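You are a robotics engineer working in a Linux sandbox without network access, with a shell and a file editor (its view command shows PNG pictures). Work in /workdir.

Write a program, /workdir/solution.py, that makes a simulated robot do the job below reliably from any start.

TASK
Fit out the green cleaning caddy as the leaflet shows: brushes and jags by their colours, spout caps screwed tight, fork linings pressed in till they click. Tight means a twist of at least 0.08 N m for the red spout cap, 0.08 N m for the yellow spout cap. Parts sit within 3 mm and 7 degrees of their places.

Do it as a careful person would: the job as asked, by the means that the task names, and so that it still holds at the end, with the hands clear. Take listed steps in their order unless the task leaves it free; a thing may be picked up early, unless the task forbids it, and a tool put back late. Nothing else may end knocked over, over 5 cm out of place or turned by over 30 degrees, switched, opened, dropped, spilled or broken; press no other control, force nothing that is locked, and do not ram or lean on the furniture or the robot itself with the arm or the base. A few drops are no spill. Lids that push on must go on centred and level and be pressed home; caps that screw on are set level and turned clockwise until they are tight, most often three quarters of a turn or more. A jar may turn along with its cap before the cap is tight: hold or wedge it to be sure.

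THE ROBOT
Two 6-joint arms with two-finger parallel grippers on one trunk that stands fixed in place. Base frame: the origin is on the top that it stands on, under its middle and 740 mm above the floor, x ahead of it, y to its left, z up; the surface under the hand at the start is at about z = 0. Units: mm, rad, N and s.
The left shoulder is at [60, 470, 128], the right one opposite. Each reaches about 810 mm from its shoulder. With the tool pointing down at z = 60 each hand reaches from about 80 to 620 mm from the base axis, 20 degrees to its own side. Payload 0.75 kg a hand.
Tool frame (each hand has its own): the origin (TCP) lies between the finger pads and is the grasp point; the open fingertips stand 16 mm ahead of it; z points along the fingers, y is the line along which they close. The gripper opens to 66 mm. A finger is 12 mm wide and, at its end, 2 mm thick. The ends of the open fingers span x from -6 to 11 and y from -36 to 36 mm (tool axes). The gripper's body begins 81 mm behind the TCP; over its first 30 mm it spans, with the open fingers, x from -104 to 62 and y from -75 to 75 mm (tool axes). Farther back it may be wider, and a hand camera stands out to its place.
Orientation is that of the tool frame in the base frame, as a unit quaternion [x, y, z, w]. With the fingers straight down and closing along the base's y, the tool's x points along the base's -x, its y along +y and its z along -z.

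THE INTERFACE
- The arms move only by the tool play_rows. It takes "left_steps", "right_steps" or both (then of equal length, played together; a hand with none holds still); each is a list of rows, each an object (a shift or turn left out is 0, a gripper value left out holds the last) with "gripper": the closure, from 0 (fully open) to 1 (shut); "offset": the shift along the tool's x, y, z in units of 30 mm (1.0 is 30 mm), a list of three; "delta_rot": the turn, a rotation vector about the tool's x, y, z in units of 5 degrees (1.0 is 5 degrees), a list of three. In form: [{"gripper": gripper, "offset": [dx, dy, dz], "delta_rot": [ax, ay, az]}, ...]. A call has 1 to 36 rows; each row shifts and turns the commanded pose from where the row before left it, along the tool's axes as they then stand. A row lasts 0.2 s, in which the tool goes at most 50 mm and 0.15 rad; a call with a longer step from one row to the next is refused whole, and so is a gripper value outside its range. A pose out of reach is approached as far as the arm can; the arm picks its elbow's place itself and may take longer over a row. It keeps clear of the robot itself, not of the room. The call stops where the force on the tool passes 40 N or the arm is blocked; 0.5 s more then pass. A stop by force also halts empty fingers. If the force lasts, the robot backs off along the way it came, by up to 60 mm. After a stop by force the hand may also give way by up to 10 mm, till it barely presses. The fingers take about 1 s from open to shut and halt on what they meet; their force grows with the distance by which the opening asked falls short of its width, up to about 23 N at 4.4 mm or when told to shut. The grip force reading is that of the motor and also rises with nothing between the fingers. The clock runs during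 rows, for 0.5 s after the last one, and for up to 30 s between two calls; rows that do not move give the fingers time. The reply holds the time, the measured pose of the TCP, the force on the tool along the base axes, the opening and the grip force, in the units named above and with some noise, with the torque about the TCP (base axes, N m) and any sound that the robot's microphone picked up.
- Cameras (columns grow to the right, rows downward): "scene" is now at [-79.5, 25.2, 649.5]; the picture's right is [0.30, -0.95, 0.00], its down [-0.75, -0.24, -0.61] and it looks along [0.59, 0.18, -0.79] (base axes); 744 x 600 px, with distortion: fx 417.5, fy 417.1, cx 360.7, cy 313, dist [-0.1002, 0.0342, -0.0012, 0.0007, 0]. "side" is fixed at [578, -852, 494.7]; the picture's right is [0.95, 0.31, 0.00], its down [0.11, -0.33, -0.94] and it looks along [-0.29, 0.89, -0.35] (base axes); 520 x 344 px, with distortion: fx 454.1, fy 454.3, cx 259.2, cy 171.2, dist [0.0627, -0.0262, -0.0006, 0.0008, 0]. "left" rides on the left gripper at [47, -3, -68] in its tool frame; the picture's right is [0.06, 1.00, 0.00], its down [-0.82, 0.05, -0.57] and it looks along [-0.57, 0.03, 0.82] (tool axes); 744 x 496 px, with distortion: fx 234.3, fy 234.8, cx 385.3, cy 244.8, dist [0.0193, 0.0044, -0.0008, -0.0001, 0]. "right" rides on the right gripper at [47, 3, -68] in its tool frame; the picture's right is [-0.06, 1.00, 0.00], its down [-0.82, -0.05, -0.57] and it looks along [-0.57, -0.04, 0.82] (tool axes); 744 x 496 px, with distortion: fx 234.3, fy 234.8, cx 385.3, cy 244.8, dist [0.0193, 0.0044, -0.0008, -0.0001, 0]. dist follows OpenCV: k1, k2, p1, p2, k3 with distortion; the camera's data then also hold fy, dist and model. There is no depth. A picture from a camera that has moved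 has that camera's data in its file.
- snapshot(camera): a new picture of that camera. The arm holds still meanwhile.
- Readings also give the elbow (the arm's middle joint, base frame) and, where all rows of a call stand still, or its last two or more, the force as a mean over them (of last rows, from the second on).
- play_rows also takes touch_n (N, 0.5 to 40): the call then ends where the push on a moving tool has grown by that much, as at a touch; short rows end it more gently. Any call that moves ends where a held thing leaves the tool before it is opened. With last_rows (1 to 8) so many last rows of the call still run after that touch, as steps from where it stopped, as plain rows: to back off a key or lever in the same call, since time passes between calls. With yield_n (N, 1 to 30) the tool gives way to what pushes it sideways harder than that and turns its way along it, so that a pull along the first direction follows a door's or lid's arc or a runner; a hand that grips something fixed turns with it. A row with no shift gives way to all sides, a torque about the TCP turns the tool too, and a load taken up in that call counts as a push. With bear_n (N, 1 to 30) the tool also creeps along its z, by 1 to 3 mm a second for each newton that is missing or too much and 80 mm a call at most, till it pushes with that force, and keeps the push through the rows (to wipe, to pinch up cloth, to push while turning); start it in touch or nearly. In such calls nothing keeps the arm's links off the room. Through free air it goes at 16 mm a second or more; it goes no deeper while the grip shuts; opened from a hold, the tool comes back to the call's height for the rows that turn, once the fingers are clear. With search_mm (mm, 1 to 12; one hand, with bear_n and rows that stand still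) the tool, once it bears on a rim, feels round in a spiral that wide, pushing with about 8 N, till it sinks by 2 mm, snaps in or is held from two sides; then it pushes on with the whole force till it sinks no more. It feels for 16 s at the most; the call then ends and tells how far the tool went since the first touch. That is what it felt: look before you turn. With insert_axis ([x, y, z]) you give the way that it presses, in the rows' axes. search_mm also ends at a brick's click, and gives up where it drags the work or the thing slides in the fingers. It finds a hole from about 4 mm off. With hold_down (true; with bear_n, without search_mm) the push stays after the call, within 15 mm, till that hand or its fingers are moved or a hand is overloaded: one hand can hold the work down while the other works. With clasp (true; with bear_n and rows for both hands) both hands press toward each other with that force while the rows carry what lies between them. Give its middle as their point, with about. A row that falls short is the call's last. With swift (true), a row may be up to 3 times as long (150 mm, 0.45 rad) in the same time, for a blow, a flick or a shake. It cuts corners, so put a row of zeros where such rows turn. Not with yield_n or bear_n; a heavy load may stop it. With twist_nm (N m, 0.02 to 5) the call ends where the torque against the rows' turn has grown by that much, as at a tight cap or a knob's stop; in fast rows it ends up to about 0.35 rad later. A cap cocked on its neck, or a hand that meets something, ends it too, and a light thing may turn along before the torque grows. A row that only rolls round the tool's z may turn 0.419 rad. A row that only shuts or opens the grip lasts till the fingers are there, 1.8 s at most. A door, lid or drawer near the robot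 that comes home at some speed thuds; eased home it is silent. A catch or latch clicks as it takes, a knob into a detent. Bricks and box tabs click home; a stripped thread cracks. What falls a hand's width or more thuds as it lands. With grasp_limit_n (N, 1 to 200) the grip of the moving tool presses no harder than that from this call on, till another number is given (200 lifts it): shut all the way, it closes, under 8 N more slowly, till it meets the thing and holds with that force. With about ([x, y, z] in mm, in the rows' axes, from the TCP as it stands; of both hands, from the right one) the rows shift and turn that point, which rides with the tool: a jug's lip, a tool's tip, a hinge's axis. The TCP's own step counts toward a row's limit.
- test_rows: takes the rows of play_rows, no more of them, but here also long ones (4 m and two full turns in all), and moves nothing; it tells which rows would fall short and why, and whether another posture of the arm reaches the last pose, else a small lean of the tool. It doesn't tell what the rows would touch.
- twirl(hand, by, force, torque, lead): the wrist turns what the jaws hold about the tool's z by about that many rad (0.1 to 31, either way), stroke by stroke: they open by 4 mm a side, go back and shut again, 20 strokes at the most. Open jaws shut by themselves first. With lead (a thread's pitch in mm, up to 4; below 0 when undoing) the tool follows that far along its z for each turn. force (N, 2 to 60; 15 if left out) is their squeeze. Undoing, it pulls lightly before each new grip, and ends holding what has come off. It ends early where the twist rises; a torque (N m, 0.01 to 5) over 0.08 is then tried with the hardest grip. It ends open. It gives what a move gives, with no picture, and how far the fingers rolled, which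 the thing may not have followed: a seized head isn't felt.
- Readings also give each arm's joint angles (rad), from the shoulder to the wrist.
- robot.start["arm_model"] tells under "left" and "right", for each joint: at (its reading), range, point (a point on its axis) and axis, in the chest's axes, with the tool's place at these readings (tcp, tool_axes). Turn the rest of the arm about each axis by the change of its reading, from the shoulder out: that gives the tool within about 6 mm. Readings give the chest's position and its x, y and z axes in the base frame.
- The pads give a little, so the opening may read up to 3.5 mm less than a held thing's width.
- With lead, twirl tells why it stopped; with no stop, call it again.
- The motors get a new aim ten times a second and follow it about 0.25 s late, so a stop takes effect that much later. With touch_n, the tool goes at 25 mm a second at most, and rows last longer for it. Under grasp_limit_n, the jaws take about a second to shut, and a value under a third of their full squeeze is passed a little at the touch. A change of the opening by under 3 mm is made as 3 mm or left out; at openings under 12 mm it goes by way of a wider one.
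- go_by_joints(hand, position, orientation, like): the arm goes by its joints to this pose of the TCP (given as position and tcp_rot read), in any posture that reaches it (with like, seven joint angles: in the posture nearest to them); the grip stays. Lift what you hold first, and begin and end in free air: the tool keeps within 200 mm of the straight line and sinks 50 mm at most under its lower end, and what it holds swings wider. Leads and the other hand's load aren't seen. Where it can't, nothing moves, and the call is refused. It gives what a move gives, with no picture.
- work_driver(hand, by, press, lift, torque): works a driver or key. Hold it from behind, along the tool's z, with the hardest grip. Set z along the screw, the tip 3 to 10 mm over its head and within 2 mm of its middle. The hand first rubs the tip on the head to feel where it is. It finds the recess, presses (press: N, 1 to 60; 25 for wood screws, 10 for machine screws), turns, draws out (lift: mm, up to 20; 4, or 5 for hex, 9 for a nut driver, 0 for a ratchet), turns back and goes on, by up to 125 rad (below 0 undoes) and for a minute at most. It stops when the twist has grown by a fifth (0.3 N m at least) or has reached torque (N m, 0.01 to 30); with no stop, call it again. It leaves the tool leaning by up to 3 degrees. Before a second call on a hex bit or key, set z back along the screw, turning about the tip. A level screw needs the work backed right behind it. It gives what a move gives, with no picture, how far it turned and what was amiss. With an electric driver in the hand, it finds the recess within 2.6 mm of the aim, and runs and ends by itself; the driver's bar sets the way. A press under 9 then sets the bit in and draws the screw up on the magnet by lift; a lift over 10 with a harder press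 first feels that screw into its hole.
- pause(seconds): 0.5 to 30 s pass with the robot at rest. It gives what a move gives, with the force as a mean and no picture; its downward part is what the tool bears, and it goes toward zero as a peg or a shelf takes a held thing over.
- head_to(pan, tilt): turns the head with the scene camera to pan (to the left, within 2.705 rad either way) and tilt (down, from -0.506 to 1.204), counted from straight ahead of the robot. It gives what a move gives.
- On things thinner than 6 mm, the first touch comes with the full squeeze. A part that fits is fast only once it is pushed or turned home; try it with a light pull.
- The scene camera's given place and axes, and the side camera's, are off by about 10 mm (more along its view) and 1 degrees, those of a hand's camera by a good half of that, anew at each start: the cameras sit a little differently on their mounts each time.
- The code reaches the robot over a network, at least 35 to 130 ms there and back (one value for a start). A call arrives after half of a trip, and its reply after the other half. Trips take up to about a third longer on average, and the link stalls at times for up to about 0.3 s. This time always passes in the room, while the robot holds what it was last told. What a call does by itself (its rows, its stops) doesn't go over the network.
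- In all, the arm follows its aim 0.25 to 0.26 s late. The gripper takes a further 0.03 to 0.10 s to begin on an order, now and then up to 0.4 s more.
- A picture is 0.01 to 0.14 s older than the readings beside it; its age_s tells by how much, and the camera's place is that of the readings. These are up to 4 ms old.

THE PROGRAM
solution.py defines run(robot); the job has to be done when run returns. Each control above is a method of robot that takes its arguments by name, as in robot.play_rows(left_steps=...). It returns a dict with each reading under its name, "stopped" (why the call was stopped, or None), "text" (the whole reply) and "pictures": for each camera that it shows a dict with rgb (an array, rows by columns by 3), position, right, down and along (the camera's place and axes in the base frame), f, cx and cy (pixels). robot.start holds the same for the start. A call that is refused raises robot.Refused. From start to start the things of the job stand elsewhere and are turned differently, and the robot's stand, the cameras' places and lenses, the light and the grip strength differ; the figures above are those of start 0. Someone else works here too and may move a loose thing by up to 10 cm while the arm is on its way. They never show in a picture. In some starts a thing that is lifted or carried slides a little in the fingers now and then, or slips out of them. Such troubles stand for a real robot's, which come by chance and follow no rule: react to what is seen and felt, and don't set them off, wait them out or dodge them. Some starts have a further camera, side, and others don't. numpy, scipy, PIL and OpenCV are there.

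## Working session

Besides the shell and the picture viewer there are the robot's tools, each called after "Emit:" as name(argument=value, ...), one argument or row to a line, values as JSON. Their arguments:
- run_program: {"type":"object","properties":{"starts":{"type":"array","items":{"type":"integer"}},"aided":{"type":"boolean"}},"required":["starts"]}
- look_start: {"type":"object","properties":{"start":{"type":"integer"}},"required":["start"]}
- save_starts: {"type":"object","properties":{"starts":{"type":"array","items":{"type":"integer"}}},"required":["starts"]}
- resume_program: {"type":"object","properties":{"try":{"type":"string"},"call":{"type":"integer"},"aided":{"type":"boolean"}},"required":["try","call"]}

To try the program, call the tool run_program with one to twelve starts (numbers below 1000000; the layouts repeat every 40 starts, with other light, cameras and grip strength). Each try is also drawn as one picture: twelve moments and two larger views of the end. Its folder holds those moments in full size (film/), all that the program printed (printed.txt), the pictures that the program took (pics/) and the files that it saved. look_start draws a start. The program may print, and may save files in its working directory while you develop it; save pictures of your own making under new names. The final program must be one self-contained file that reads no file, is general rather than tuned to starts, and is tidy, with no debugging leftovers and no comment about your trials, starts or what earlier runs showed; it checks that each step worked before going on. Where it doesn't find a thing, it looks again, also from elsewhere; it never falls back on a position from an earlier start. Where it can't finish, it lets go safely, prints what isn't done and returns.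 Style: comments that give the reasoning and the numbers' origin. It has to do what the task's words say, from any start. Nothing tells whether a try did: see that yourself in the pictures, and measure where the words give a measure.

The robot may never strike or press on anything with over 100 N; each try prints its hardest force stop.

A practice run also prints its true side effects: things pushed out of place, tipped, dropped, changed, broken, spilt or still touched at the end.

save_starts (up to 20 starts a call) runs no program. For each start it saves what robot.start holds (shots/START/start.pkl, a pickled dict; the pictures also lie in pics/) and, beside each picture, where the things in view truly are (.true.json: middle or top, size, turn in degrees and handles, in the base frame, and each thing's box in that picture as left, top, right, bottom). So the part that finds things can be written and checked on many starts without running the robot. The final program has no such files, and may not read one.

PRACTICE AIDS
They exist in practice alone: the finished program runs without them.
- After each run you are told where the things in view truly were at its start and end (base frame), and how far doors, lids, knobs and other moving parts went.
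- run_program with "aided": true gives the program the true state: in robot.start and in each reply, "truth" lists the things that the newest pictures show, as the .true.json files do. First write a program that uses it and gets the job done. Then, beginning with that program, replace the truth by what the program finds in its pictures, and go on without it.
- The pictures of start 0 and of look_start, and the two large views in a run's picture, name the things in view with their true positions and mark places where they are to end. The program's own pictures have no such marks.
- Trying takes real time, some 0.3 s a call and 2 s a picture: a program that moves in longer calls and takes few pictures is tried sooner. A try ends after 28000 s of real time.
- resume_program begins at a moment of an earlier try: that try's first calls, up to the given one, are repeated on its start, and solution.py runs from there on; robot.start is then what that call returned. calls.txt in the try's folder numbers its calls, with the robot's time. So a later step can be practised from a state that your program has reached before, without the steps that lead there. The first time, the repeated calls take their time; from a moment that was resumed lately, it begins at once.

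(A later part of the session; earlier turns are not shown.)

```bash
cd /workdir; cat > /tmp/all.py <<'E'
import json,glob,pickle,collections
D=collections.defaultdict(list)
for s in range(40):
    seen={}
    for f in glob.glob(f'shots/{s}/pics/*.true.json'):
        j=json.load(open(f))
        for k in j:
            if k not in('time_s','things'): print(s,k,j[k])
        for t in j['things']:
            seen[(t['name'],tuple(t['centre']))]=t
    for k,t in seen.items():
        D[k[0]].append((s,t))
for n,l in D.items():
    print('==',n,len(l))
    for s,t in l:
        print('  ',s,{k:v for k,v in t.items() if k not in('name','box')})
E
python3 /tmp/all.py | sed "s/'centre': //; s/'size': //; s/'foot_top_z': //; s/\.0//g" > /tmp/all.txt; grep == /tmp/all.txt; awk '/==/{p=($0~/tip block|bottle|tin|guide|cap|lining/)} p' /tmp/all.txt
```

```text
== caddy fork 80
== three colour tip block 40
== red bore brush 40
== yellow bore brush 40
== blue bore brush 40
== red patch jag 40
== yellow patch jag 40
== blue patch jag 40
== square solvent bottle 40
== square oil bottle 40
== patch tin 40
== wooden rod handle 40
== brass rod guide 40
== orange fork lining 78
== red spout cap 2
== three colour tip block 40
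   0 {[227, 493, 32], [105, 56, 40], 'yaw': -166, 'tilt': 0, [12, 52]}
   1 {[271, 579, 32], [105, 56, 40], 'yaw': 8, 'tilt': 0, [12, 52]}
   2 {[250, 522, 32], [105, 56, 40], 'yaw': -25, 'tilt': 0, [12, 52]}
   3 {[222, 614, 32], [105, 56, 40], 'yaw': 111, 'tilt': 0, [12, 52]}
   4 {[327, 444, 32], [105, 56, 40], 'yaw': -113, 'tilt': 0, [12, 52]}
   5 {[168, 181, 28], [105, 56, 40], 'yaw': -114, 'tilt': 10, [0, 56]}
   6 {[310, 449, 32], [105, 56, 40], 'yaw': -114, 'tilt': 0, [12, 52]}
   7 {[231, 508, 32], [105, 56, 40], 'yaw': 123, 'tilt': 0, [12, 52]}
   8 {[203, 587, 32], [105, 56, 40], 'yaw': 54, 'tilt': 0, [12, 52]}
   9 {[314, 512, 32], [105, 56, 40], 'yaw': -17, 'tilt': 0, [12, 52]}
   10 {[257, 425, 32], [105, 56, 40], 'yaw': -166, 'tilt': 0, [12, 52]}
   11 {[237, 475, 32], [105, 56, 40], 'yaw': -76, 'tilt': 0, [12, 52]}
   12 {[312, 501, 32], [105, 56, 40], 'yaw': 79, 'tilt': 0, [12, 52]}
   13 {[334, 430, 32], [105, 56, 40], 'yaw': -110, 'tilt': 0, [12, 52]}
   14 {[217, 594, 32], [105, 56, 40], 'yaw': 35, 'tilt': 0, [12, 52]}
   15 {[323, 499, 32], [105, 56, 40], 'yaw': 29, 'tilt': 0, [12, 52]}
   16 {[277, 468, 32], [105, 56, 40], 'yaw': 77, 'tilt': 0, [12, 52]}
   17 {[328, 466, 32], [105, 56, 40], 'yaw': 102, 'tilt': 0, [12, 52]}
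   18 {[316, 386, 32], [105, 56, 40], 'yaw': -163, 'tilt': 0, [12, 52]}
   19 {[253, 518, 32], [105, 56, 40], 'yaw': 83, 'tilt': 0, [12, 52]}
   20 {[209, 595, 32], [105, 56, 40], 'yaw': -173, 'tilt': 0, [12, 52]}
   21 {[239, 616, 32], [105, 56, 40], 'yaw': -37, 'tilt': 0, [12, 52]}
   22 {[319, 420, 32], [105, 56, 40], 'yaw': -43, 'tilt': 0, [12, 52]}
   23 {[217, 537, 32], [105, 56, 40], 'yaw': 147, 'tilt': 0, [12, 52]}
   24 {[233, 525, 32], [105, 56, 40], 'yaw': -58, 'tilt': 0, [12, 52]}
   25 {[203, 635, 32], [105, 56, 40], 'yaw': 116, 'tilt': 0, [12, 52]}
   26 {[229, 636, 32], [105, 56, 40], 'yaw': 158, 'tilt': 0, [12, 52]}
   27 {[167, 229, 27], [105, 56, 40], 'yaw': -101, 'tilt': 11, [0, 54]}
   28 {[170, 597, 28], [105, 56, 40], 'yaw': 123, 'tilt': 10, [0, 57]}
   29 {[170, 617, 28], [105, 56, 40], 'yaw': 7, 'tilt': 9, [0, 57]}
   30 {[299, 464, 32], [105, 56, 40], 'yaw': 141, 'tilt': 0, [12, 52]}
   31 {[297, 476, 32], [105, 56, 40], 'yaw': -84, 'tilt': 0, [12, 52]}
   32 {[335, 494, 32], [105, 56, 40], 'yaw': 65, 'tilt': 0, [12, 52]}
   33 {[264, 541, 32], [105, 56, 40], 'yaw': -179, 'tilt': 0, [12, 52]}
   34 {[175, 596, 29], [105, 56, 40], 'yaw': -174, 'tilt': 10, [0, 58]}
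   35 {[282, 444, 32], [105, 56, 40], 'yaw': 119, 'tilt': 0, [12, 52]}
   36 {[232, 500, 32], [105, 56, 40], 'yaw': -165, 'tilt': 0, [12, 52]}
   37 {[263, 550, 32], [105, 56, 40], 'yaw': -124, 'tilt': 0, [12, 52]}
   38 {[234, 640, 32], [105, 56, 40], 'yaw': -5, 'tilt': 0, [12, 52]}
   39 {[175, 631, 29], [105, 56, 40], 'yaw': -56, 'tilt': 10, [0, 58]}
== square solvent bottle 40
   0 {[231, -71, 55], [44, 44, 86], 'yaw': -107, 'tilt': 0, [12, 98]}
   1 {[446, -69, 55], [44, 44, 86], 'yaw': 20, 'tilt': 0, [12, 98]}
   2 {[480, -13, 55], [44, 44, 86], 'yaw': 94, 'tilt': 0, [12, 98]}
   3 {[101, 160, 22], [44, 44, 86], 'yaw': -106, 'tilt': 90, [0, 44]}
   4 {[468, -175, 55], [44, 44, 86], 'yaw': -76, 'tilt': 0, [12, 98]}
   5 {[442, -20, 55], [44, 44, 86], 'yaw': -54, 'tilt': 0, [12, 98]}
   6 {[552, -127, 43], [44, 44, 86], 'yaw': 163, 'tilt': 0, [0, 86]}
   7 {[390, -45, 55], [44, 44, 86], 'yaw': 0, 'tilt': 0, [12, 98]}
   8 {[317, -53, 55], [44, 44, 86], 'yaw': 39, 'tilt': 0, [12, 98]}
   9 {[443, -14, 55], [44, 44, 86], 'yaw': 71, 'tilt': 0, [12, 98]}
   10 {[481, -93, 55], [44, 44, 86], 'yaw': -118, 'tilt': 0, [12, 98]}
   11 {[533, -131, 43], [44, 44, 86], 'yaw': 1, 'tilt': 0, [0, 86]}
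   12 {[595, 30, 25], [44, 44, 86], 'yaw': -9, 'tilt': 86, [0, 50]}
   13 {[583, -215, 22], [44, 44, 86], 'yaw': 151, 'tilt': 90, [0, 44]}
   14 {[335, -73, 55], [44, 44, 86], 'yaw': -96, 'tilt': 0, [12, 98]}
   15 {[378, -36, 55], [44, 44, 86], 'yaw': -33, 'tilt': 0, [12, 98]}
   16 {[594, -204, 22], [44, 44, 86], 'yaw': 148, 'tilt': 90, [0, 44]}
   17 {[579, -226, 22], [44, 44, 86], 'yaw': -7, 'tilt': 90, [0, 44]}
   18 {[536, -119, 43], [44, 44, 86], 'yaw': -110, 'tilt': 0, [0, 86]}
   19 {[581, -219, 22], [44, 44, 86], 'yaw': 111, 'tilt': 90, [0, 44]}
   20 {[409, 36, 55], [44, 44, 86], 'yaw': -5, 'tilt': 0, [12, 98]}
   21 {[593, -68, 22], [44, 44, 86], 'yaw': 172, 'tilt': 90, [0, 44]}
   22 {[209, -109, 55], [44, 44, 86], 'yaw': 97, 'tilt': 0, [12, 98]}
   23 {[457, -93, 55], [44, 44, 86], 'yaw': -102, 'tilt': 0, [12, 98]}
   24 {[474, -63, 55], [44, 44, 86], 'yaw': 147, 'tilt': 0, [12, 98]}
   25 {[260, -56, 55], [44, 44, 86], 'yaw': 131, 'tilt': 0, [12, 98]}
   26 {[414, 47, 55], [44, 44, 86], 'yaw': -168, 'tilt': 0, [12, 98]}
   27 {[466, -65, 55], [44, 44, 86], 'yaw': 14, 'tilt': 0, [12, 98]}
   28 {[531, -100, 43], [44, 44, 86], 'yaw': 95, 'tilt': 0, [0, 86]}
   29 {[285, -64, 55], [44, 44, 86], 'yaw': 6, 'tilt': 0, [12, 98]}
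   30 {[577, -72, 22], [44, 44, 86], 'yaw': 129, 'tilt': 90, [0, 44]}
   31 {[307, -50, 55], [44, 44, 86], 'yaw': -73, 'tilt': 0, [12, 98]}
   32 {[232, -161, 55], [44, 44, 86], 'yaw': -138, 'tilt': 0, [12, 98]}
   33 {[129, 188, 22], [44, 44, 86], 'yaw': -180, 'tilt': 90, [0, 44]}
   34 {[575, -77, 22], [44, 44, 86], 'yaw': -156, 'tilt': 90, [0, 44]}
   35 {[97, -153, 22], [44, 44, 86], 'yaw': -35, 'tilt': 90, [0, 44]}
   36 {[503, -250, 55], [44, 44, 86], 'yaw': 111, 'tilt': 0, [12, 98]}
   37 {[496, -140, 55], [44, 44, 86], 'yaw': -64, 'tilt': 0, [12, 98]}
   38 {[586, 77, 25], [44, 44, 86], 'yaw': -90, 'tilt': 87, [0, 50]}
   39 {[128, -17, 22], [44, 44, 86], 'yaw': 179, 'tilt': 90, [0, 44]}
== square oil bottle 40
   0 {[475, -184, 52], [34, 34, 80], 'yaw': -140, 'tilt': 0, [12, 92]}
   1 {[600, -129, 17], [34, 34, 80], 'yaw': -8, 'tilt': 90, [0, 34]}
   2 {[196, -91, 52], [34, 34, 80], 'yaw': 173, 'tilt': 0, [12, 92]}
   3 {[566, -51, 17], [34, 34, 80], 'yaw': 64, 'tilt': 90, [0, 34]}
   4 {[527, -52, 40], [34, 34, 80], 'yaw': -173, 'tilt': 0, [0, 80]}
   5 {[261, -75, 52], [34, 34, 80], 'yaw': 44, 'tilt': 0, [12, 92]}
   6 {[319, -212, 52], [34, 34, 80], 'yaw': -107, 'tilt': 0, [12, 92]}
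   7 {[584, -133, 17], [34, 34, 80], 'yaw': -106, 'tilt': 90, [0, 34]}
   8 {[209, -30, 52], [34, 34, 80], 'yaw': 177, 'tilt': 0, [12, 92]}
   9 {[403, -150, 52], [34, 34, 80], 'yaw': 162, 'tilt': 0, [12, 92]}
   10 {[594, -131, 17], [34, 34, 80], 'yaw': -66, 'tilt': 90, [0, 34]}
   11 {[166, -138, 40], [34, 34, 80], 'yaw': -59, 'tilt': 0, [0, 80]}
   12 {[169, -114, 40], [34, 34, 80], 'yaw': 112, 'tilt': 0, [0, 80]}
   13 {[201, -127, 52], [34, 34, 80], 'yaw': 146, 'tilt': 0, [12, 92]}
   14 {[197, 76, 52], [34, 34, 80], 'yaw': -125, 'tilt': 0, [12, 92]}
   15 {[198, -156, 52], [34, 34, 80], 'yaw': 119, 'tilt': 0, [12, 92]}
   16 {[248, -211, 52], [34, 34, 80], 'yaw': -14, 'tilt': 0, [12, 92]}
   17 {[211, -109, 52], [34, 34, 80], 'yaw': -170, 'tilt': 0, [12, 92]}
   18 {[489, -211, 52], [34, 34, 80], 'yaw': -10, 'tilt': 0, [12, 92]}
   19 {[240, -164, 52], [34, 34, 80], 'yaw': -51, 'tilt': 0, [12, 92]}
   20 {[480, -64, 52], [34, 34, 80], 'yaw': 89, 'tilt': 0, [12, 92]}
   21 {[417, -63, 52], [34, 34, 80], 'yaw': 35, 'tilt': 0, [12, 92]}
   22 {[533, -125, 40], [34, 34, 80], 'yaw': -90, 'tilt': 0, [0, 80]}
   23 {[114, -4, 17], [34, 34, 80], 'yaw': 77, 'tilt': 90, [0, 34]}
   24 {[549, -138, 40], [34, 34, 80], 'yaw': 63, 'tilt': 0, [0, 80]}
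   25 {[399, -48, 52], [34, 34, 80], 'yaw': -122, 'tilt': 0, [12, 92]}
   26 {[540, 34, 40], [34, 34, 80], 'yaw': -158, 'tilt': 0, [0, 80]}
   27 {[435, -1, 52], [34, 34, 80], 'yaw': -50, 'tilt': 0, [12, 92]}
   28 {[478, 66, 52], [34, 34, 80], 'yaw': 173, 'tilt': 0, [12, 92]}
   29 {[474, -50, 52], [34, 34, 80], 'yaw': -146, 'tilt': 0, [12, 92]}
   30 {[275, -59, 52], [34, 34, 80], 'yaw': 123, 'tilt': 0, [12, 92]}
   31 {[237, -130, 52], [34, 34, 80], 'yaw': 61, 'tilt': 0, [12, 92]}
   32 {[467, -203, 52], [34, 34, 80], 'yaw': 93, 'tilt': 0, [12, 92]}
   33 {[463, -101, 52], [34, 34, 80], 'yaw': -127, 'tilt': 0, [12, 92]}
   34 {[479, 11, 52], [34, 34, 80], 'yaw': -81, 'tilt': 0, [12, 92]}
   35 {[282, -177, 52], [34, 34, 80], 'yaw': 178, 'tilt': 0, [12, 92]}
   36 {[545, -127, 40], [34, 34, 80], 'yaw': -112, 'tilt': 0, [0, 80]}
   37 {[538, -72, 40], [34, 34, 80], 'yaw': -19, 'tilt': 0, [0, 80]}
   38 {[470, -61, 52], [34, 34, 80], 'yaw': -112, 'tilt': 0, [12, 92]}
   39 {[479, -68, 52], [34, 34, 80], 'yaw': -87, 'tilt': 0, [12, 92]}
== patch tin 40
   0 {[171, 110, 21], [50, 50, 30], 'yaw': 17, 'tilt': 16, [-2, 44]}
   1 {[209, -72, 27], [50, 50, 30], 'yaw': -18, 'tilt': 0, [12, 42]}
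   2 {[476, -163, 27], [50, 50, 30], 'yaw': 45, 'tilt': 0, [12, 42]}
   3 {[211, -109, 27], [50, 50, 30], 'yaw': 84, 'tilt': 0, [12, 42]}
   4 {[208, -161, 27], [50, 50, 30], 'yaw': 114, 'tilt': 0, [12, 42]}
   5 {[167, 2, 15], [50, 50, 30], 'yaw': -84, 'tilt': 0, [0, 30]}
   6 {[197, -83, 27], [50, 50, 30], 'yaw': -153, 'tilt': 0, [12, 42]}
   7 {[172, -130, 21], [50, 50, 30], 'yaw': 33, 'tilt': 16, [-3, 45]}
   8 {[166, 41, 15], [50, 50, 30], 'yaw': -29, 'tilt': 0, [0, 30]}
   9 {[172, 67, 21], [50, 50, 30], 'yaw': 54, 'tilt': 16, [-3, 45]}
   10 {[263, -192, 27], [50, 50, 30], 'yaw': 59, 'tilt': 0, [12, 42]}
   11 {[446, -33, 27], [50, 50, 30], 'yaw': 67, 'tilt': 0, [12, 42]}
   12 {[172, 14, 21], [50, 50, 30], 'yaw': -133, 'tilt': 16, [-3, 45]}
   13 {[168, 175, 15], [50, 50, 30], 'yaw': -145, 'tilt': 0, [0, 30]}
   14 {[174, 287, 21], [50, 50, 30], 'yaw': 4, 'tilt': 17, [-1, 43]}
   15 {[200, -78, 27], [50, 50, 30], 'yaw': 128, 'tilt': 0, [12, 42]}
   16 {[183, -119, 23], [50, 50, 30], 'yaw': -43, 'tilt': 24, [-5, 51]}
   17 {[544, -69, 15], [50, 50, 30], 'yaw': -26, 'tilt': 0, [0, 30]}
   18 {[180, 1, 22], [50, 50, 30], 'yaw': -157, 'tilt': 21, [-3, 48]}
   19 {[426, -65, 27], [50, 50, 30], 'yaw': -112, 'tilt': 0, [12, 42]}
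   20 {[166, 143, 15], [50, 50, 30], 'yaw': 2, 'tilt': 0, [0, 30]}
   21 {[172, -53, 21], [50, 50, 30], 'yaw': 102, 'tilt': 16, [-2, 44]}
   22 {[183, 3, 23], [50, 50, 30], 'yaw': -14, 'tilt': 24, [-3, 49]}
   23 {[166, -143, 15], [50, 50, 30], 'yaw': 177, 'tilt': 0, [0, 30]}
   24 {[182, -108, 23], [50, 50, 30], 'yaw': 67, 'tilt': 22, [-4, 49]}
   25 {[218, 60, 27], [50, 50, 30], 'yaw': 103, 'tilt': 0, [12, 42]}
   26 {[170, 255, 21], [50, 50, 30], 'yaw': -63, 'tilt': 15, [-3, 44]}
   27 {[187, -126, 25], [50, 50, 30], 'yaw': 75, 'tilt': 30, [-4, 53]}
   28 {[226, -38, 27], [50, 50, 30], 'yaw': 23, 'tilt': 0, [12, 42]}
   29 {[544, -47, 15], [50, 50, 30], 'yaw': -88, 'tilt': 0, [0, 30]}
   30 {[181, 98, 23], [50, 50, 30], 'yaw': -89, 'tilt': 22, [-1, 46]}
   31 {[167, -6, 15], [50, 50, 30], 'yaw': 156, 'tilt': 0, [0, 30]}
   32 {[543, -157, 15], [50, 50, 30], 'yaw': 165, 'tilt': 0, [0, 30]}
   33 {[221, -98, 27], [50, 50, 30], 'yaw': -104, 'tilt': 0, [12, 42]}
   34 {[216, 40, 27], [50, 50, 30], 'yaw': 111, 'tilt': 0, [12, 42]}
   35 {[179, 53, 22], [50, 50, 30], 'yaw': 18, 'tilt': 20, [-3, 47]}
   36 {[218, -252, 27], [50, 50, 30], 'yaw': 135, 'tilt': 0, [12, 42]}
   37 {[176, 125, 22], [50, 50, 30], 'yaw': 5, 'tilt': 18, [-1, 44]}
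   38 {[232, -42, 27], [50, 50, 30], 'yaw': -63, 'tilt': 0, [12, 42]}
   39 {[255, -40, 27], [50, 50, 30], 'yaw': -108, 'tilt': 0, [12, 42]}
== brass rod guide 40
   0 {[533, -136, 15], [20, 20, 30], 'yaw': -124, 'tilt': 0, [0, 30]}
   1 {[326, -163, 27], [20, 20, 30], 'yaw': -84, 'tilt': 0, [12, 42]}
   2 {[206, 27, 27], [20, 20, 30], 'yaw': -168, 'tilt': 0, [12, 42]}
   3 {[500, -60, 27], [20, 20, 30], 'yaw': 0, 'tilt': 0, [12, 42]}
   4 {[393, -55, 27], [20, 20, 30], 'yaw': 171, 'tilt': 0, [12, 42]}
   5 {[369, -185, 27], [20, 20, 30], 'yaw': -149, 'tilt': 0, [12, 42]}
   6 {[413, 70, 27], [20, 20, 30], 'yaw': 150, 'tilt': 0, [12, 42]}
   7 {[255, -182, 27], [20, 20, 30], 'yaw': -105, 'tilt': 0, [12, 42]}
   8 {[339, -158, 27], [20, 20, 30], 'yaw': 180, 'tilt': 0, [12, 42]}
   9 {[232, -42, 27], [20, 20, 30], 'yaw': 38, 'tilt': 0, [12, 42]}
   10 {[379, -98, 27], [20, 20, 30], 'yaw': -50, 'tilt': 0, [12, 42]}
   11 {[414, -146, 27], [20, 20, 30], 'yaw': -33, 'tilt': 0, [12, 42]}
   12 {[200, -67, 27], [20, 20, 30], 'yaw': 76, 'tilt': 0, [12, 42]}
   13 {[466, -262, 27], [20, 20, 30], 'yaw': -99, 'tilt': 0, [12, 42]}
   14 {[389, 3, 27], [20, 20, 30], 'yaw': -28, 'tilt': 0, [12, 42]}
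   15 {[446, -46, 27], [20, 20, 30], 'yaw': -28, 'tilt': 0, [12, 42]}
   16 {[539, -63, 8], [20, 20, 30], 'yaw': 113, 'tilt': 102, [-7, 24]}
   17 {[225, -182, 27], [20, 20, 30], 'yaw': -67, 'tilt': 0, [12, 42]}
   18 {[461, -78, 27], [20, 20, 30], 'yaw': -71, 'tilt': 0, [12, 42]}
   19 {[368, -22, 27], [20, 20, 30], 'yaw': 176, 'tilt': 0, [12, 42]}
   20 {[498, 56, 27], [20, 20, 30], 'yaw': 179, 'tilt': 0, [12, 42]}
   21 {[347, -137, 27], [20, 20, 30], 'yaw': -136, 'tilt': 0, [12, 42]}
   22 {[302, -121, 27], [20, 20, 30], 'yaw': 119, 'tilt': 0, [12, 42]}
   23 {[516, -155, 15], [20, 20, 30], 'yaw': 77, 'tilt': 0, [0, 30]}
   24 {[311, -207, 27], [20, 20, 30], 'yaw': 36, 'tilt': 0, [12, 42]}
   25 {[551, 50, 15], [20, 20, 30], 'yaw': 46, 'tilt': 0, [0, 30]}
   26 {[213, 25, 27], [20, 20, 30], 'yaw': -21, 'tilt': 0, [12, 42]}
   27 {[491, 7, 27], [20, 20, 30], 'yaw': -81, 'tilt': 0, [12, 42]}
   28 {[323, -19, 27], [20, 20, 30], 'yaw': 97, 'tilt': 0, [12, 42]}
   29 {[167, 166, 15], [20, 20, 30], 'yaw': 167, 'tilt': 0, [0, 30]}
   30 {[314, -146, 27], [20, 20, 30], 'yaw': 37, 'tilt': 0, [12, 42]}
   31 {[453, -82, 27], [20, 20, 30], 'yaw': -85, 'tilt': 0, [12, 42]}
   32 {[518, -50, 15], [20, 20, 30], 'yaw': 92, 'tilt': 0, [0, 30]}
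   33 {[548, 13, 15], [20, 20, 30], 'yaw': -21, 'tilt': 0, [0, 30]}
   34 {[215, -105, 27], [20, 20, 30], 'yaw': 167, 'tilt': 0, [12, 42]}
   35 {[538, -105, 15], [20, 20, 30], 'yaw': 24, 'tilt': 0, [0, 30]}
   36 {[494, -157, 27], [20, 20, 30], 'yaw': -78, 'tilt': 0, [12, 42]}
   37 {[236, -18, 27], [20, 20, 30], 'yaw': 18, 'tilt': 0, [12, 42]}
   38 {[166, 91, 9], [20, 20, 30], 'yaw': 82, 'tilt': 90, [-4, 22]}
   39 {[444, 21, 27], [20, 20, 30], 'yaw': 49, 'tilt': 0, [12, 42]}
== orange fork lining 78
   0 {[455, 580, 34], [25, 50, 43], 'yaw': -90, 'tilt': 0, [12, 55]}
   0 {[370, 580, 34], [25, 50, 43], 'yaw': -90, 'tilt': 0, [12, 55]}
   1 {[488, 573, 25], [25, 50, 43], 'yaw': 41, 'tilt': 90, [12, 37]}
   1 {[383, 561, 25], [25, 50, 43], 'yaw': 103, 'tilt': 90, [12, 37]}
   2 {[514, 559, 22], [25, 50, 43], 'yaw': 0, 'tilt': 98, [0, 44]}
   2 {[351, 520, 25], [25, 50, 43], 'yaw': 138, 'tilt': 90, [12, 37]}
   3 {[404, 642, 25], [25, 50, 43], 'yaw': 112, 'tilt': 90, [12, 37]}
   3 {[334, 571, 25], [25, 50, 43], 'yaw': -7, 'tilt': 90, [12, 37]}
   4 {[475, 573, 25], [25, 50, 43], 'yaw': 100, 'tilt': 90, [12, 37]}
   4 {[364, 559, 25], [25, 50, 43], 'yaw': 86, 'tilt': 90, [12, 37]}
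   5 {[475, 592, 25], [25, 50, 43], 'yaw': -48, 'tilt': 90, [12, 37]}
   5 {[328, 599, 25], [25, 50, 43], 'yaw': 111, 'tilt': 90, [12, 37]}
   6 {[455, 580, 34], [25, 50, 43], 'yaw': -90, 'tilt': 0, [12, 55]}
   6 {[392, 542, 25], [25, 50, 43], 'yaw': -115, 'tilt': 90, [12, 37]}
   7 {[456, 609, 25], [25, 50, 43], 'yaw': 76, 'tilt': 90, [12, 37]}
   7 {[369, 537, 25], [25, 50, 43], 'yaw': 72, 'tilt': 90, [12, 37]}
   8 {[480, 652, 25], [25, 50, 43], 'yaw': 44, 'tilt': 90, [12, 37]}
   8 {[370, 630, 34], [25, 50, 43], 'yaw': -90, 'tilt': 0, [12, 55]}
   9 {[455, 580, 34], [25, 50, 43], 'yaw': -90, 'tilt': 0, [12, 55]}
   9 {[370, 580, 34], [25, 50, 43], 'yaw': -90, 'tilt': 0, [12, 55]}
   10 {[492, 565, 25], [25, 50, 43], 'yaw': -60, 'tilt': 90, [12, 37]}
   10 {[331, 601, 25], [25, 50, 43], 'yaw': 96, 'tilt': 90, [12, 37]}
   11 {[488, 584, 25], [25, 50, 43], 'yaw': -49, 'tilt': 90, [12, 37]}
   11 {[364, 602, 25], [25, 50, 43], 'yaw': 74, 'tilt': 90, [12, 37]}
   12 {[489, 621, 25], [25, 50, 43], 'yaw': 40, 'tilt': 90, [12, 37]}
   12 {[370, 630, 34], [25, 50, 43], 'yaw': -90, 'tilt': 0, [12, 55]}
   13 {[489, 542, 25], [25, 50, 43], 'yaw': -29, 'tilt': 90, [12, 37]}
   13 {[429, 515, 25], [25, 50, 43], 'yaw': -18, 'tilt': 90, [12, 37]}
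   14 {[499, 674, 25], [25, 50, 43], 'yaw': -39, 'tilt': 90, [12, 37]}
   14 {[406, 698, 25], [25, 50, 43], 'yaw': 25, 'tilt': 90, [12, 37]}
   15 {[479, 562, 25], [25, 50, 43], 'yaw': 170, 'tilt': 90, [12, 37]}
   15 {[370, 580, 34], [25, 50, 43], 'yaw': -90, 'tilt': 0, [12, 55]}
   16 {[473, 558, 25], [25, 50, 43], 'yaw': 108, 'tilt': 90, [12, 37]}
   16 {[351, 554, 25], [25, 50, 43], 'yaw': 61, 'tilt': 90, [12, 37]}
   17 {[512, 600, 23], [25, 50, 43], 'yaw': 0, 'tilt': 72, [0, 45]}
   17 {[372, 560, 25], [25, 50, 43], 'yaw': 67, 'tilt': 90, [12, 37]}
   18 {[476, 521, 25], [25, 50, 43], 'yaw': 113, 'tilt': 90, [12, 37]}
   18 {[370, 530, 34], [25, 50, 43], 'yaw': -90, 'tilt': 0, [12, 55]}
   19 {[445, 579, 25], [25, 50, 43], 'yaw': -117, 'tilt': 90, [12, 37]}
   19 {[346, 558, 25], [25, 50, 43], 'yaw': 33, 'tilt': 90, [12, 37]}
   20 {[433, 660, 25], [25, 50, 43], 'yaw': 152, 'tilt': 90, [12, 37]}
   20 {[370, 680, 34], [25, 50, 43], 'yaw': -90, 'tilt': 0, [12, 55]}
   21 {[443, 651, 25], [25, 50, 43], 'yaw': 59, 'tilt': 90, [12, 37]}
   21 {[360, 572, 25], [25, 50, 43], 'yaw': -49, 'tilt': 90, [12, 37]}
   22 {[493, 548, 25], [25, 50, 43], 'yaw': -14, 'tilt': 90, [12, 37]}
   22 {[413, 548, 25], [25, 50, 43], 'yaw': -118, 'tilt': 90, [12, 37]}
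   23 {[455, 580, 34], [25, 50, 43], 'yaw': -90, 'tilt': 0, [12, 55]}
   23 {[354, 536, 25], [25, 50, 43], 'yaw': -118, 'tilt': 90, [12, 37]}
   24 {[502, 574, 25], [25, 50, 43], 'yaw': 2, 'tilt': 90, [12, 37]}
   24 {[335, 510, 25], [25, 50, 43], 'yaw': 1, 'tilt': 90, [12, 37]}
   25 {[455, 680, 34], [25, 50, 43], 'yaw': -90, 'tilt': 0, [12, 55]}
   25 {[370, 680, 34], [25, 50, 43], 'yaw': -90, 'tilt': 0, [12, 55]}
   26 {[361, 665, 25], [25, 50, 43], 'yaw': -44, 'tilt': 90, [12, 37]}
   27 {[471, 558, 25], [25, 50, 43], 'yaw': -164, 'tilt': 90, [12, 37]}
   27 {[338, 524, 25], [25, 50, 43], 'yaw': 155, 'tilt': 90, [12, 37]}
   28 {[475, 687, 25], [25, 50, 43], 'yaw': 65, 'tilt': 90, [12, 37]}
   28 {[329, 688, 25], [25, 50, 43], 'yaw': 22, 'tilt': 90, [12, 37]}
   29 {[488, 699, 25], [25, 50, 43], 'yaw': 84, 'tilt': 90, [12, 37]}
   29 {[332, 628, 25], [25, 50, 43], 'yaw': 179, 'tilt': 90, [12, 37]}
   30 {[479, 582, 25], [25, 50, 43], 'yaw': 133, 'tilt': 90, [12, 37]}
   30 {[370, 580, 34], [25, 50, 43], 'yaw': -90, 'tilt': 0, [12, 55]}
   31 {[475, 541, 25], [25, 50, 43], 'yaw': -119, 'tilt': 90, [12, 37]}
   31 {[370, 580, 34], [25, 50, 43], 'yaw': -90, 'tilt': 0, [12, 55]}
   32 {[455, 580, 34], [25, 50, 43], 'yaw': -90, 'tilt': 0, [12, 55]}
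   32 {[370, 580, 34], [25, 50, 43], 'yaw': -90, 'tilt': 0, [12, 55]}
   33 {[455, 680, 34], [25, 50, 43], 'yaw': -90, 'tilt': 0, [12, 55]}
   33 {[340, 662, 25], [25, 50, 43], 'yaw': -68, 'tilt': 90, [12, 37]}
   34 {[455, 680, 34], [25, 50, 43], 'yaw': -90, 'tilt': 0, [12, 55]}
   34 {[362, 643, 25], [25, 50, 43], 'yaw': -56, 'tilt': 90, [12, 37]}
   35 {[455, 580, 34], [25, 50, 43], 'yaw': -90, 'tilt': 0, [12, 55]}
   35 {[370, 580, 34], [25, 50, 43], 'yaw': -90, 'tilt': 0, [12, 55]}
   36 {[501, 531, 25], [25, 50, 43], 'yaw': 30, 'tilt': 90, [12, 37]}
   36 {[408, 538, 25], [25, 50, 43], 'yaw': 42, 'tilt': 90, [12, 37]}
   37 {[455, 580, 34], [25, 50, 43], 'yaw': -90, 'tilt': 0, [12, 55]}
   37 {[370, 580, 34], [25, 50, 43], 'yaw': -90, 'tilt': 0, [12, 55]}
   38 {[359, 656, 25], [25, 50, 43], 'yaw': -17, 'tilt': 90, [12, 37]}
   39 {[476, 709, 25], [25, 50, 43], 'yaw': 81, 'tilt': 90, [12, 37]}
   39 {[345, 694, 25], [25, 50, 43], 'yaw': 46, 'tilt': 90, [12, 37]}
== red spout cap 2
   26 {[356, 21, 26], [27, 27, 40], 'yaw': -116, 'tilt': 90, [12, 39]}
   38 {[417, 73, 26], [27, 27, 40], 'yaw': 175, 'tilt': 90, [12, 39]}
```

View /workdir/shots/0/pics/000_scene.png

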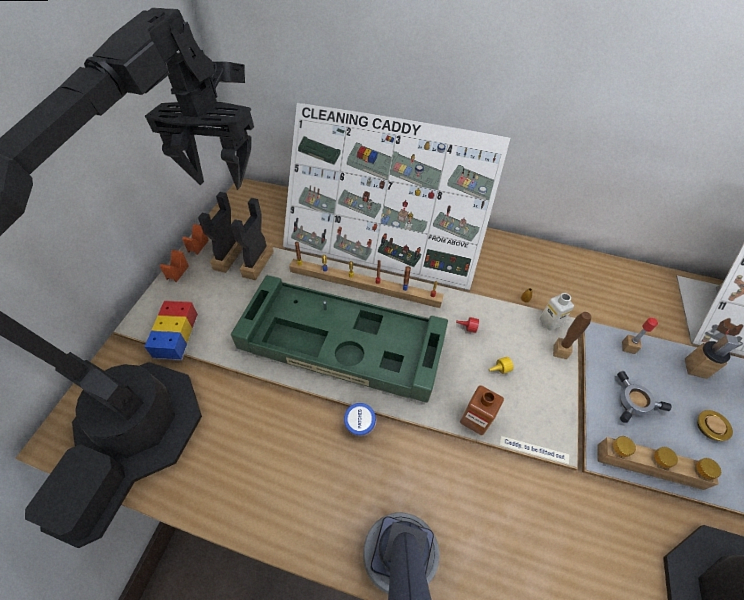

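```bash
cd /workdir; awk '/==/{p=($0~/fork 80|red bore|handle|blue patch/)} p' /tmp/all.txt | head -130 | awk '{$1=""; print}' | sort | uniq -c; ls shots/*/pics/000_side.png | wc -l; python3 - <<'E'
import cv2,numpy as np
for k in range(0,12,6):
    ims=[cv2.imread(f'shots/{s}/pics/000_scene.png')[100:520,:] for s in range(k+2,k+8)]
    m=np.vstack([np.hstack(ims[i:i+2]) for i in range(0,6,2)])
    cv2.imwrite(f'pics/m{k}.png',m)
im=cv2.imread('shots/0/pics/000_scene.png')[95:300,275:520]
cv2.imwrite('pics/leaf0.png',cv2.resize(im,None,fx=5,fy=5,interpolation=cv2.INTER_CUBIC))
E
```

```text
      1  blue patch jag 40
      1  caddy fork 80
      1  red bore brush 40
      4  {[445, 375, 85], [16, 84, 140], 'yaw': -90, 'tilt': 0, [15, 155]}
     22  {[445, 425, 85], [16, 84, 140], 'yaw': -90, 'tilt': 0, [15, 155]}
      4  {[445, 445, 85], [16, 84, 140], 'yaw': -90, 'tilt': 0, [15, 155]}
      4  {[445, 475, 85], [16, 84, 140], 'yaw': -90, 'tilt': 0, [15, 155]}
     22  {[445, 495, 85], [16, 84, 140], 'yaw': -90, 'tilt': 0, [15, 155]}
     10  {[445, 525, 85], [16, 84, 140], 'yaw': -90, 'tilt': 0, [15, 155]}
      4  {[445, 545, 85], [16, 84, 140], 'yaw': -90, 'tilt': 0, [15, 155]}
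     10  {[445, 595, 85], [16, 84, 140], 'yaw': -90, 'tilt': 0, [15, 155]}
      4  {[455, 112, 56], [10, 10, 75], 'yaw': -90, 'tilt': 0, [18, 93]}
     22  {[455, 162, 56], [10, 10, 75], 'yaw': -90, 'tilt': 0, [18, 93]}
      4  {[455, 212, 56], [10, 10, 75], 'yaw': -90, 'tilt': 0, [18, 93]}
     10  {[455, 262, 56], [10, 10, 75], 'yaw': -90, 'tilt': 0, [18, 93]}
      6  {[455, 274, 47], [10, 10, 57], 'yaw': -90, 'tilt': 0, [18, 75]}
      1  {[455, 324, 47], [10, 10, 57], 'yaw': -90, 'tilt': 0, [18, 75]}
40
```

View /workdir/pics/m0.png

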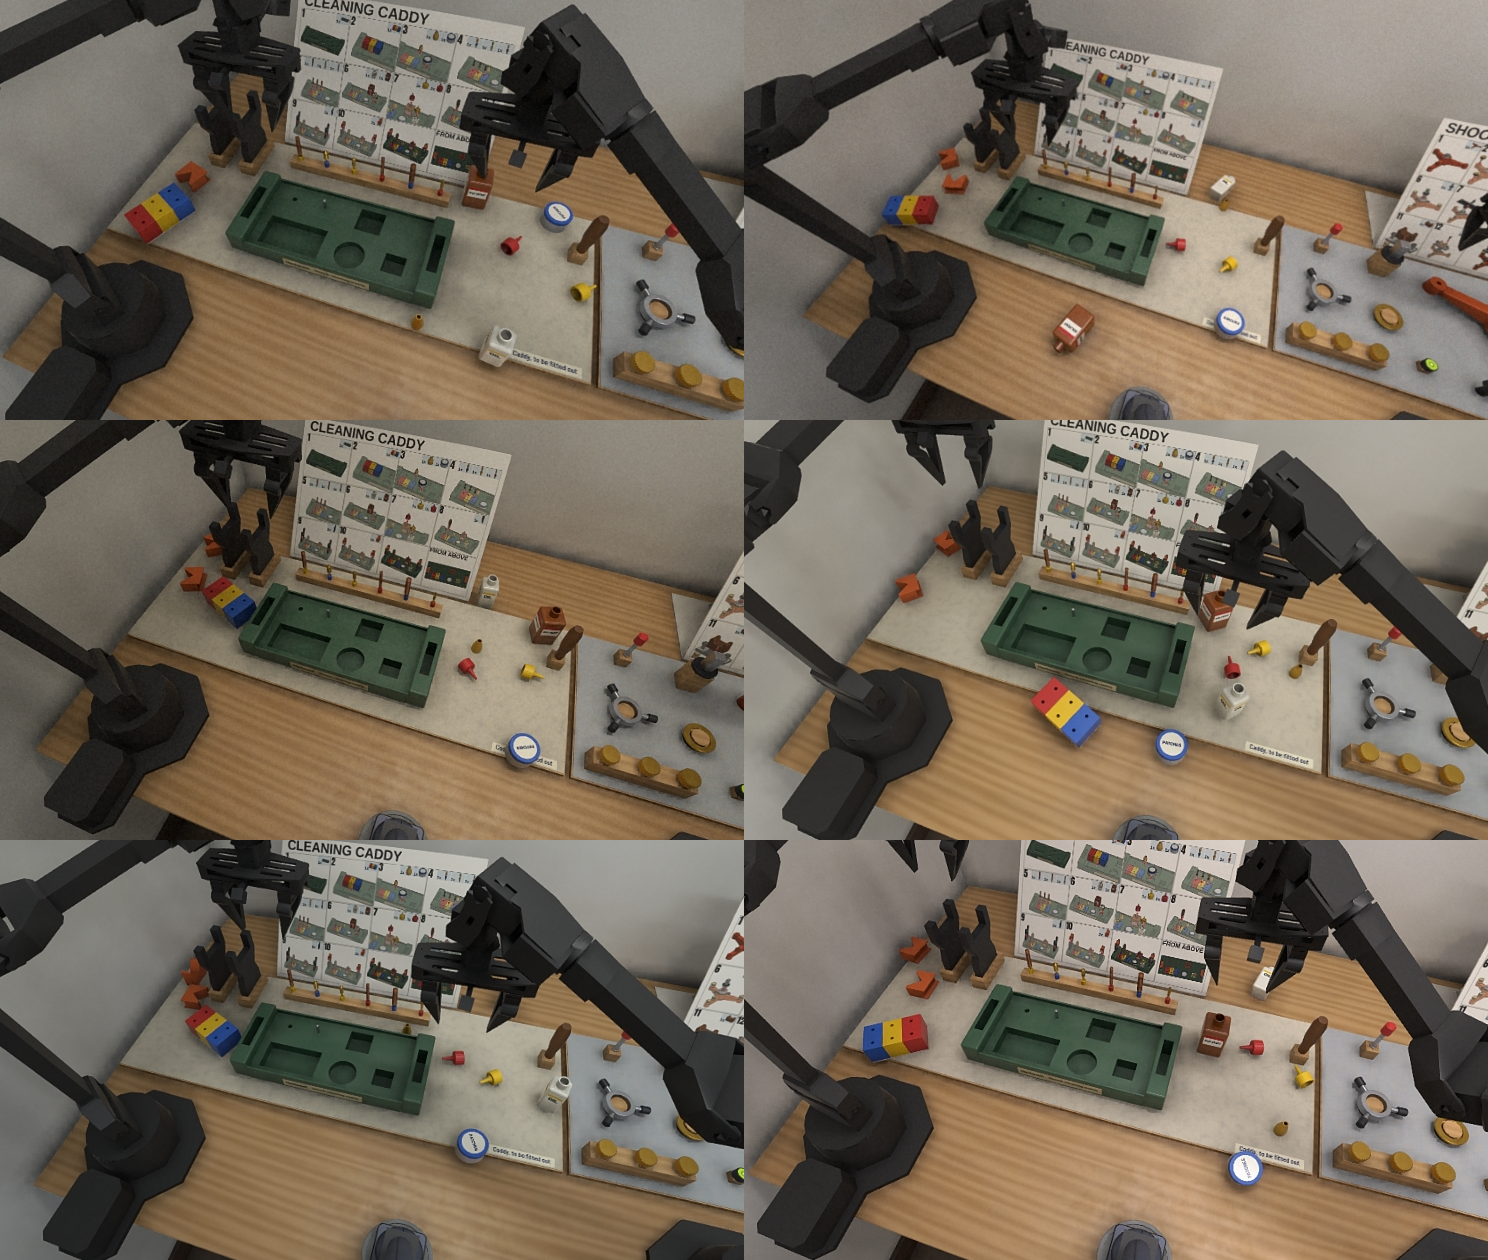

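View /workdir/pics/leaf0.png

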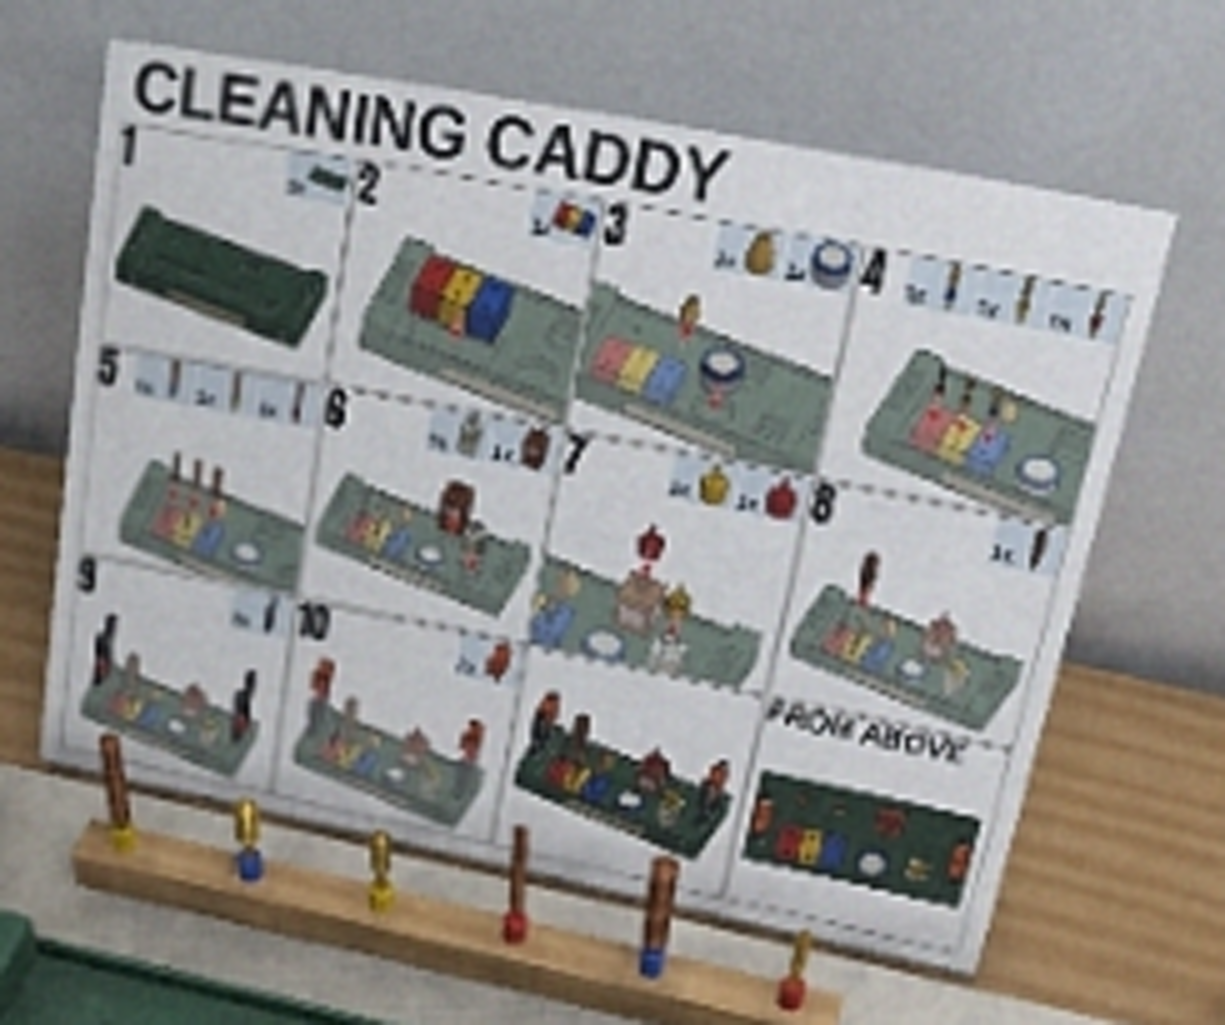

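```bash
mkdir -p /workdir/dev; cd /workdir; cat > dev/xl.py <<'E'
import numpy as np, time, pickle, os
from scipy.spatial.transform import Rotation as Rot
np.set_printoptions(precision=2, suppress=True, linewidth=160)
DOWN=np.diag([-1.,1,-1])
def rz(d): return Rot.from_euler('z',d,degrees=True).as_matrix()
def ry(d): return Rot.from_euler('y',d,degrees=True).as_matrix()
def rx(d): return Rot.from_euler('x',d,degrees=True).as_matrix()
class X:
    def __init__(s,robot):
        s.r=robot; s.last=robot.start; s.log=[]
        s.cmd={h:s.pose(h) for h in('left','right')}
    def pose(s,h):
        return np.array(s.last[h+'_position'],float),Rot.from_quat(s.last[h+'_tcp_rot']).as_matrix()
    def rows(s,h,p,R,step=40,ang=0.13,n=None,base=None):
        p0,R0=base or s.cmd[h]
        rv=Rot.from_matrix(R0.T@R).as_rotvec()
        n=n or max(1,int(np.ceil(max(np.linalg.norm(p-p0)/step,np.linalg.norm(rv)/ang))))
        out=[]
        for i in range(n):
            Ri=R0@Rot.from_rotvec(rv*i/n).as_matrix()
            out.append(dict(offset=list(Ri.T@(p-p0)/n/30),delta_rot=list(np.degrees(rv)/n/5)))
        return out
    def go(s,h,p,R=None,grip=None,still=0,v=True,**kw):
        p=np.array(p,float); R=s.cmd[h][1] if R is None else R
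        rk={k:kw.pop(k) for k in('step','ang','n') if k in kw}
        rows=s.rows(h,p,R,**rk)+[{} for _ in range(still)]
        if grip is not None: rows[0]['gripper']=grip
        t=time.time()
        s.last=s.r.play_rows(**{h+'_steps':rows},**kw)
        s.cmd[h]=(p,R)
        q,Q=s.pose(h)
        if v: print(h,'go',p,'err',q-p,np.degrees(Rot.from_matrix(Q@R.T).as_rotvec()),'F',s.last[h+'_contact_force'],'w',s.last[h+'_grip_width'],s.last['stopped'],'t',s.last['t'],'real %.1f'%(time.time()-t),list(s.last['pictures']))
        return s.last
    def snap(s,c):
        t=time.time()
        r=s.r.snapshot(camera=c)
        print('snap',c,'real %.1f'%(time.time()-t))
        s.log.append((c,r['pictures'][c],{k:v for k,v in s.last.items() if k not in('pictures',)},{k:v for k,v in r.items() if k not in('pictures',)}))
        return r
    def save(s): pickle.dump(s.log,open('log.pkl','wb'))
E
cat > solution.py <<'E'
import sys,os
sys.path.insert(0,'/workdir/dev')
print(os.getcwd(), os.listdir('.'), os.cpu_count())
from xl import *
def run(robot):
    x=X(robot)
    print([m for m in dir(robot) if not m.startswith('_')])
    print(robot.start.get('truth'))
    r=x.go('left',[330,250,260],DOWN); print(r['text'])
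    r=x.snap('left'); print(r.keys(), r['text'])
    x.go('left',[330,250,260],DOWN)
    x.go('left',[330,250,260],DOWN)
    # look at the leaflet
    for y,z,xx,pit in [(280,200,400,-60),(140,200,400,-60),(280,150,420,-60),(140,150,420,-60)]:
        x.go('left',[xx,y,z],ry(pit)@DOWN,grip=0); x.snap('left')
    x.go('left',[330,250,220],DOWN)
    for p in [(330,300,140),(330,200,140),(330,100,140),(380,300,130),(380,200,130),(380,100,130)]:
        x.go('left',p,DOWN); x.snap('left')
    x.save()
E
```

```text
(no output)
```

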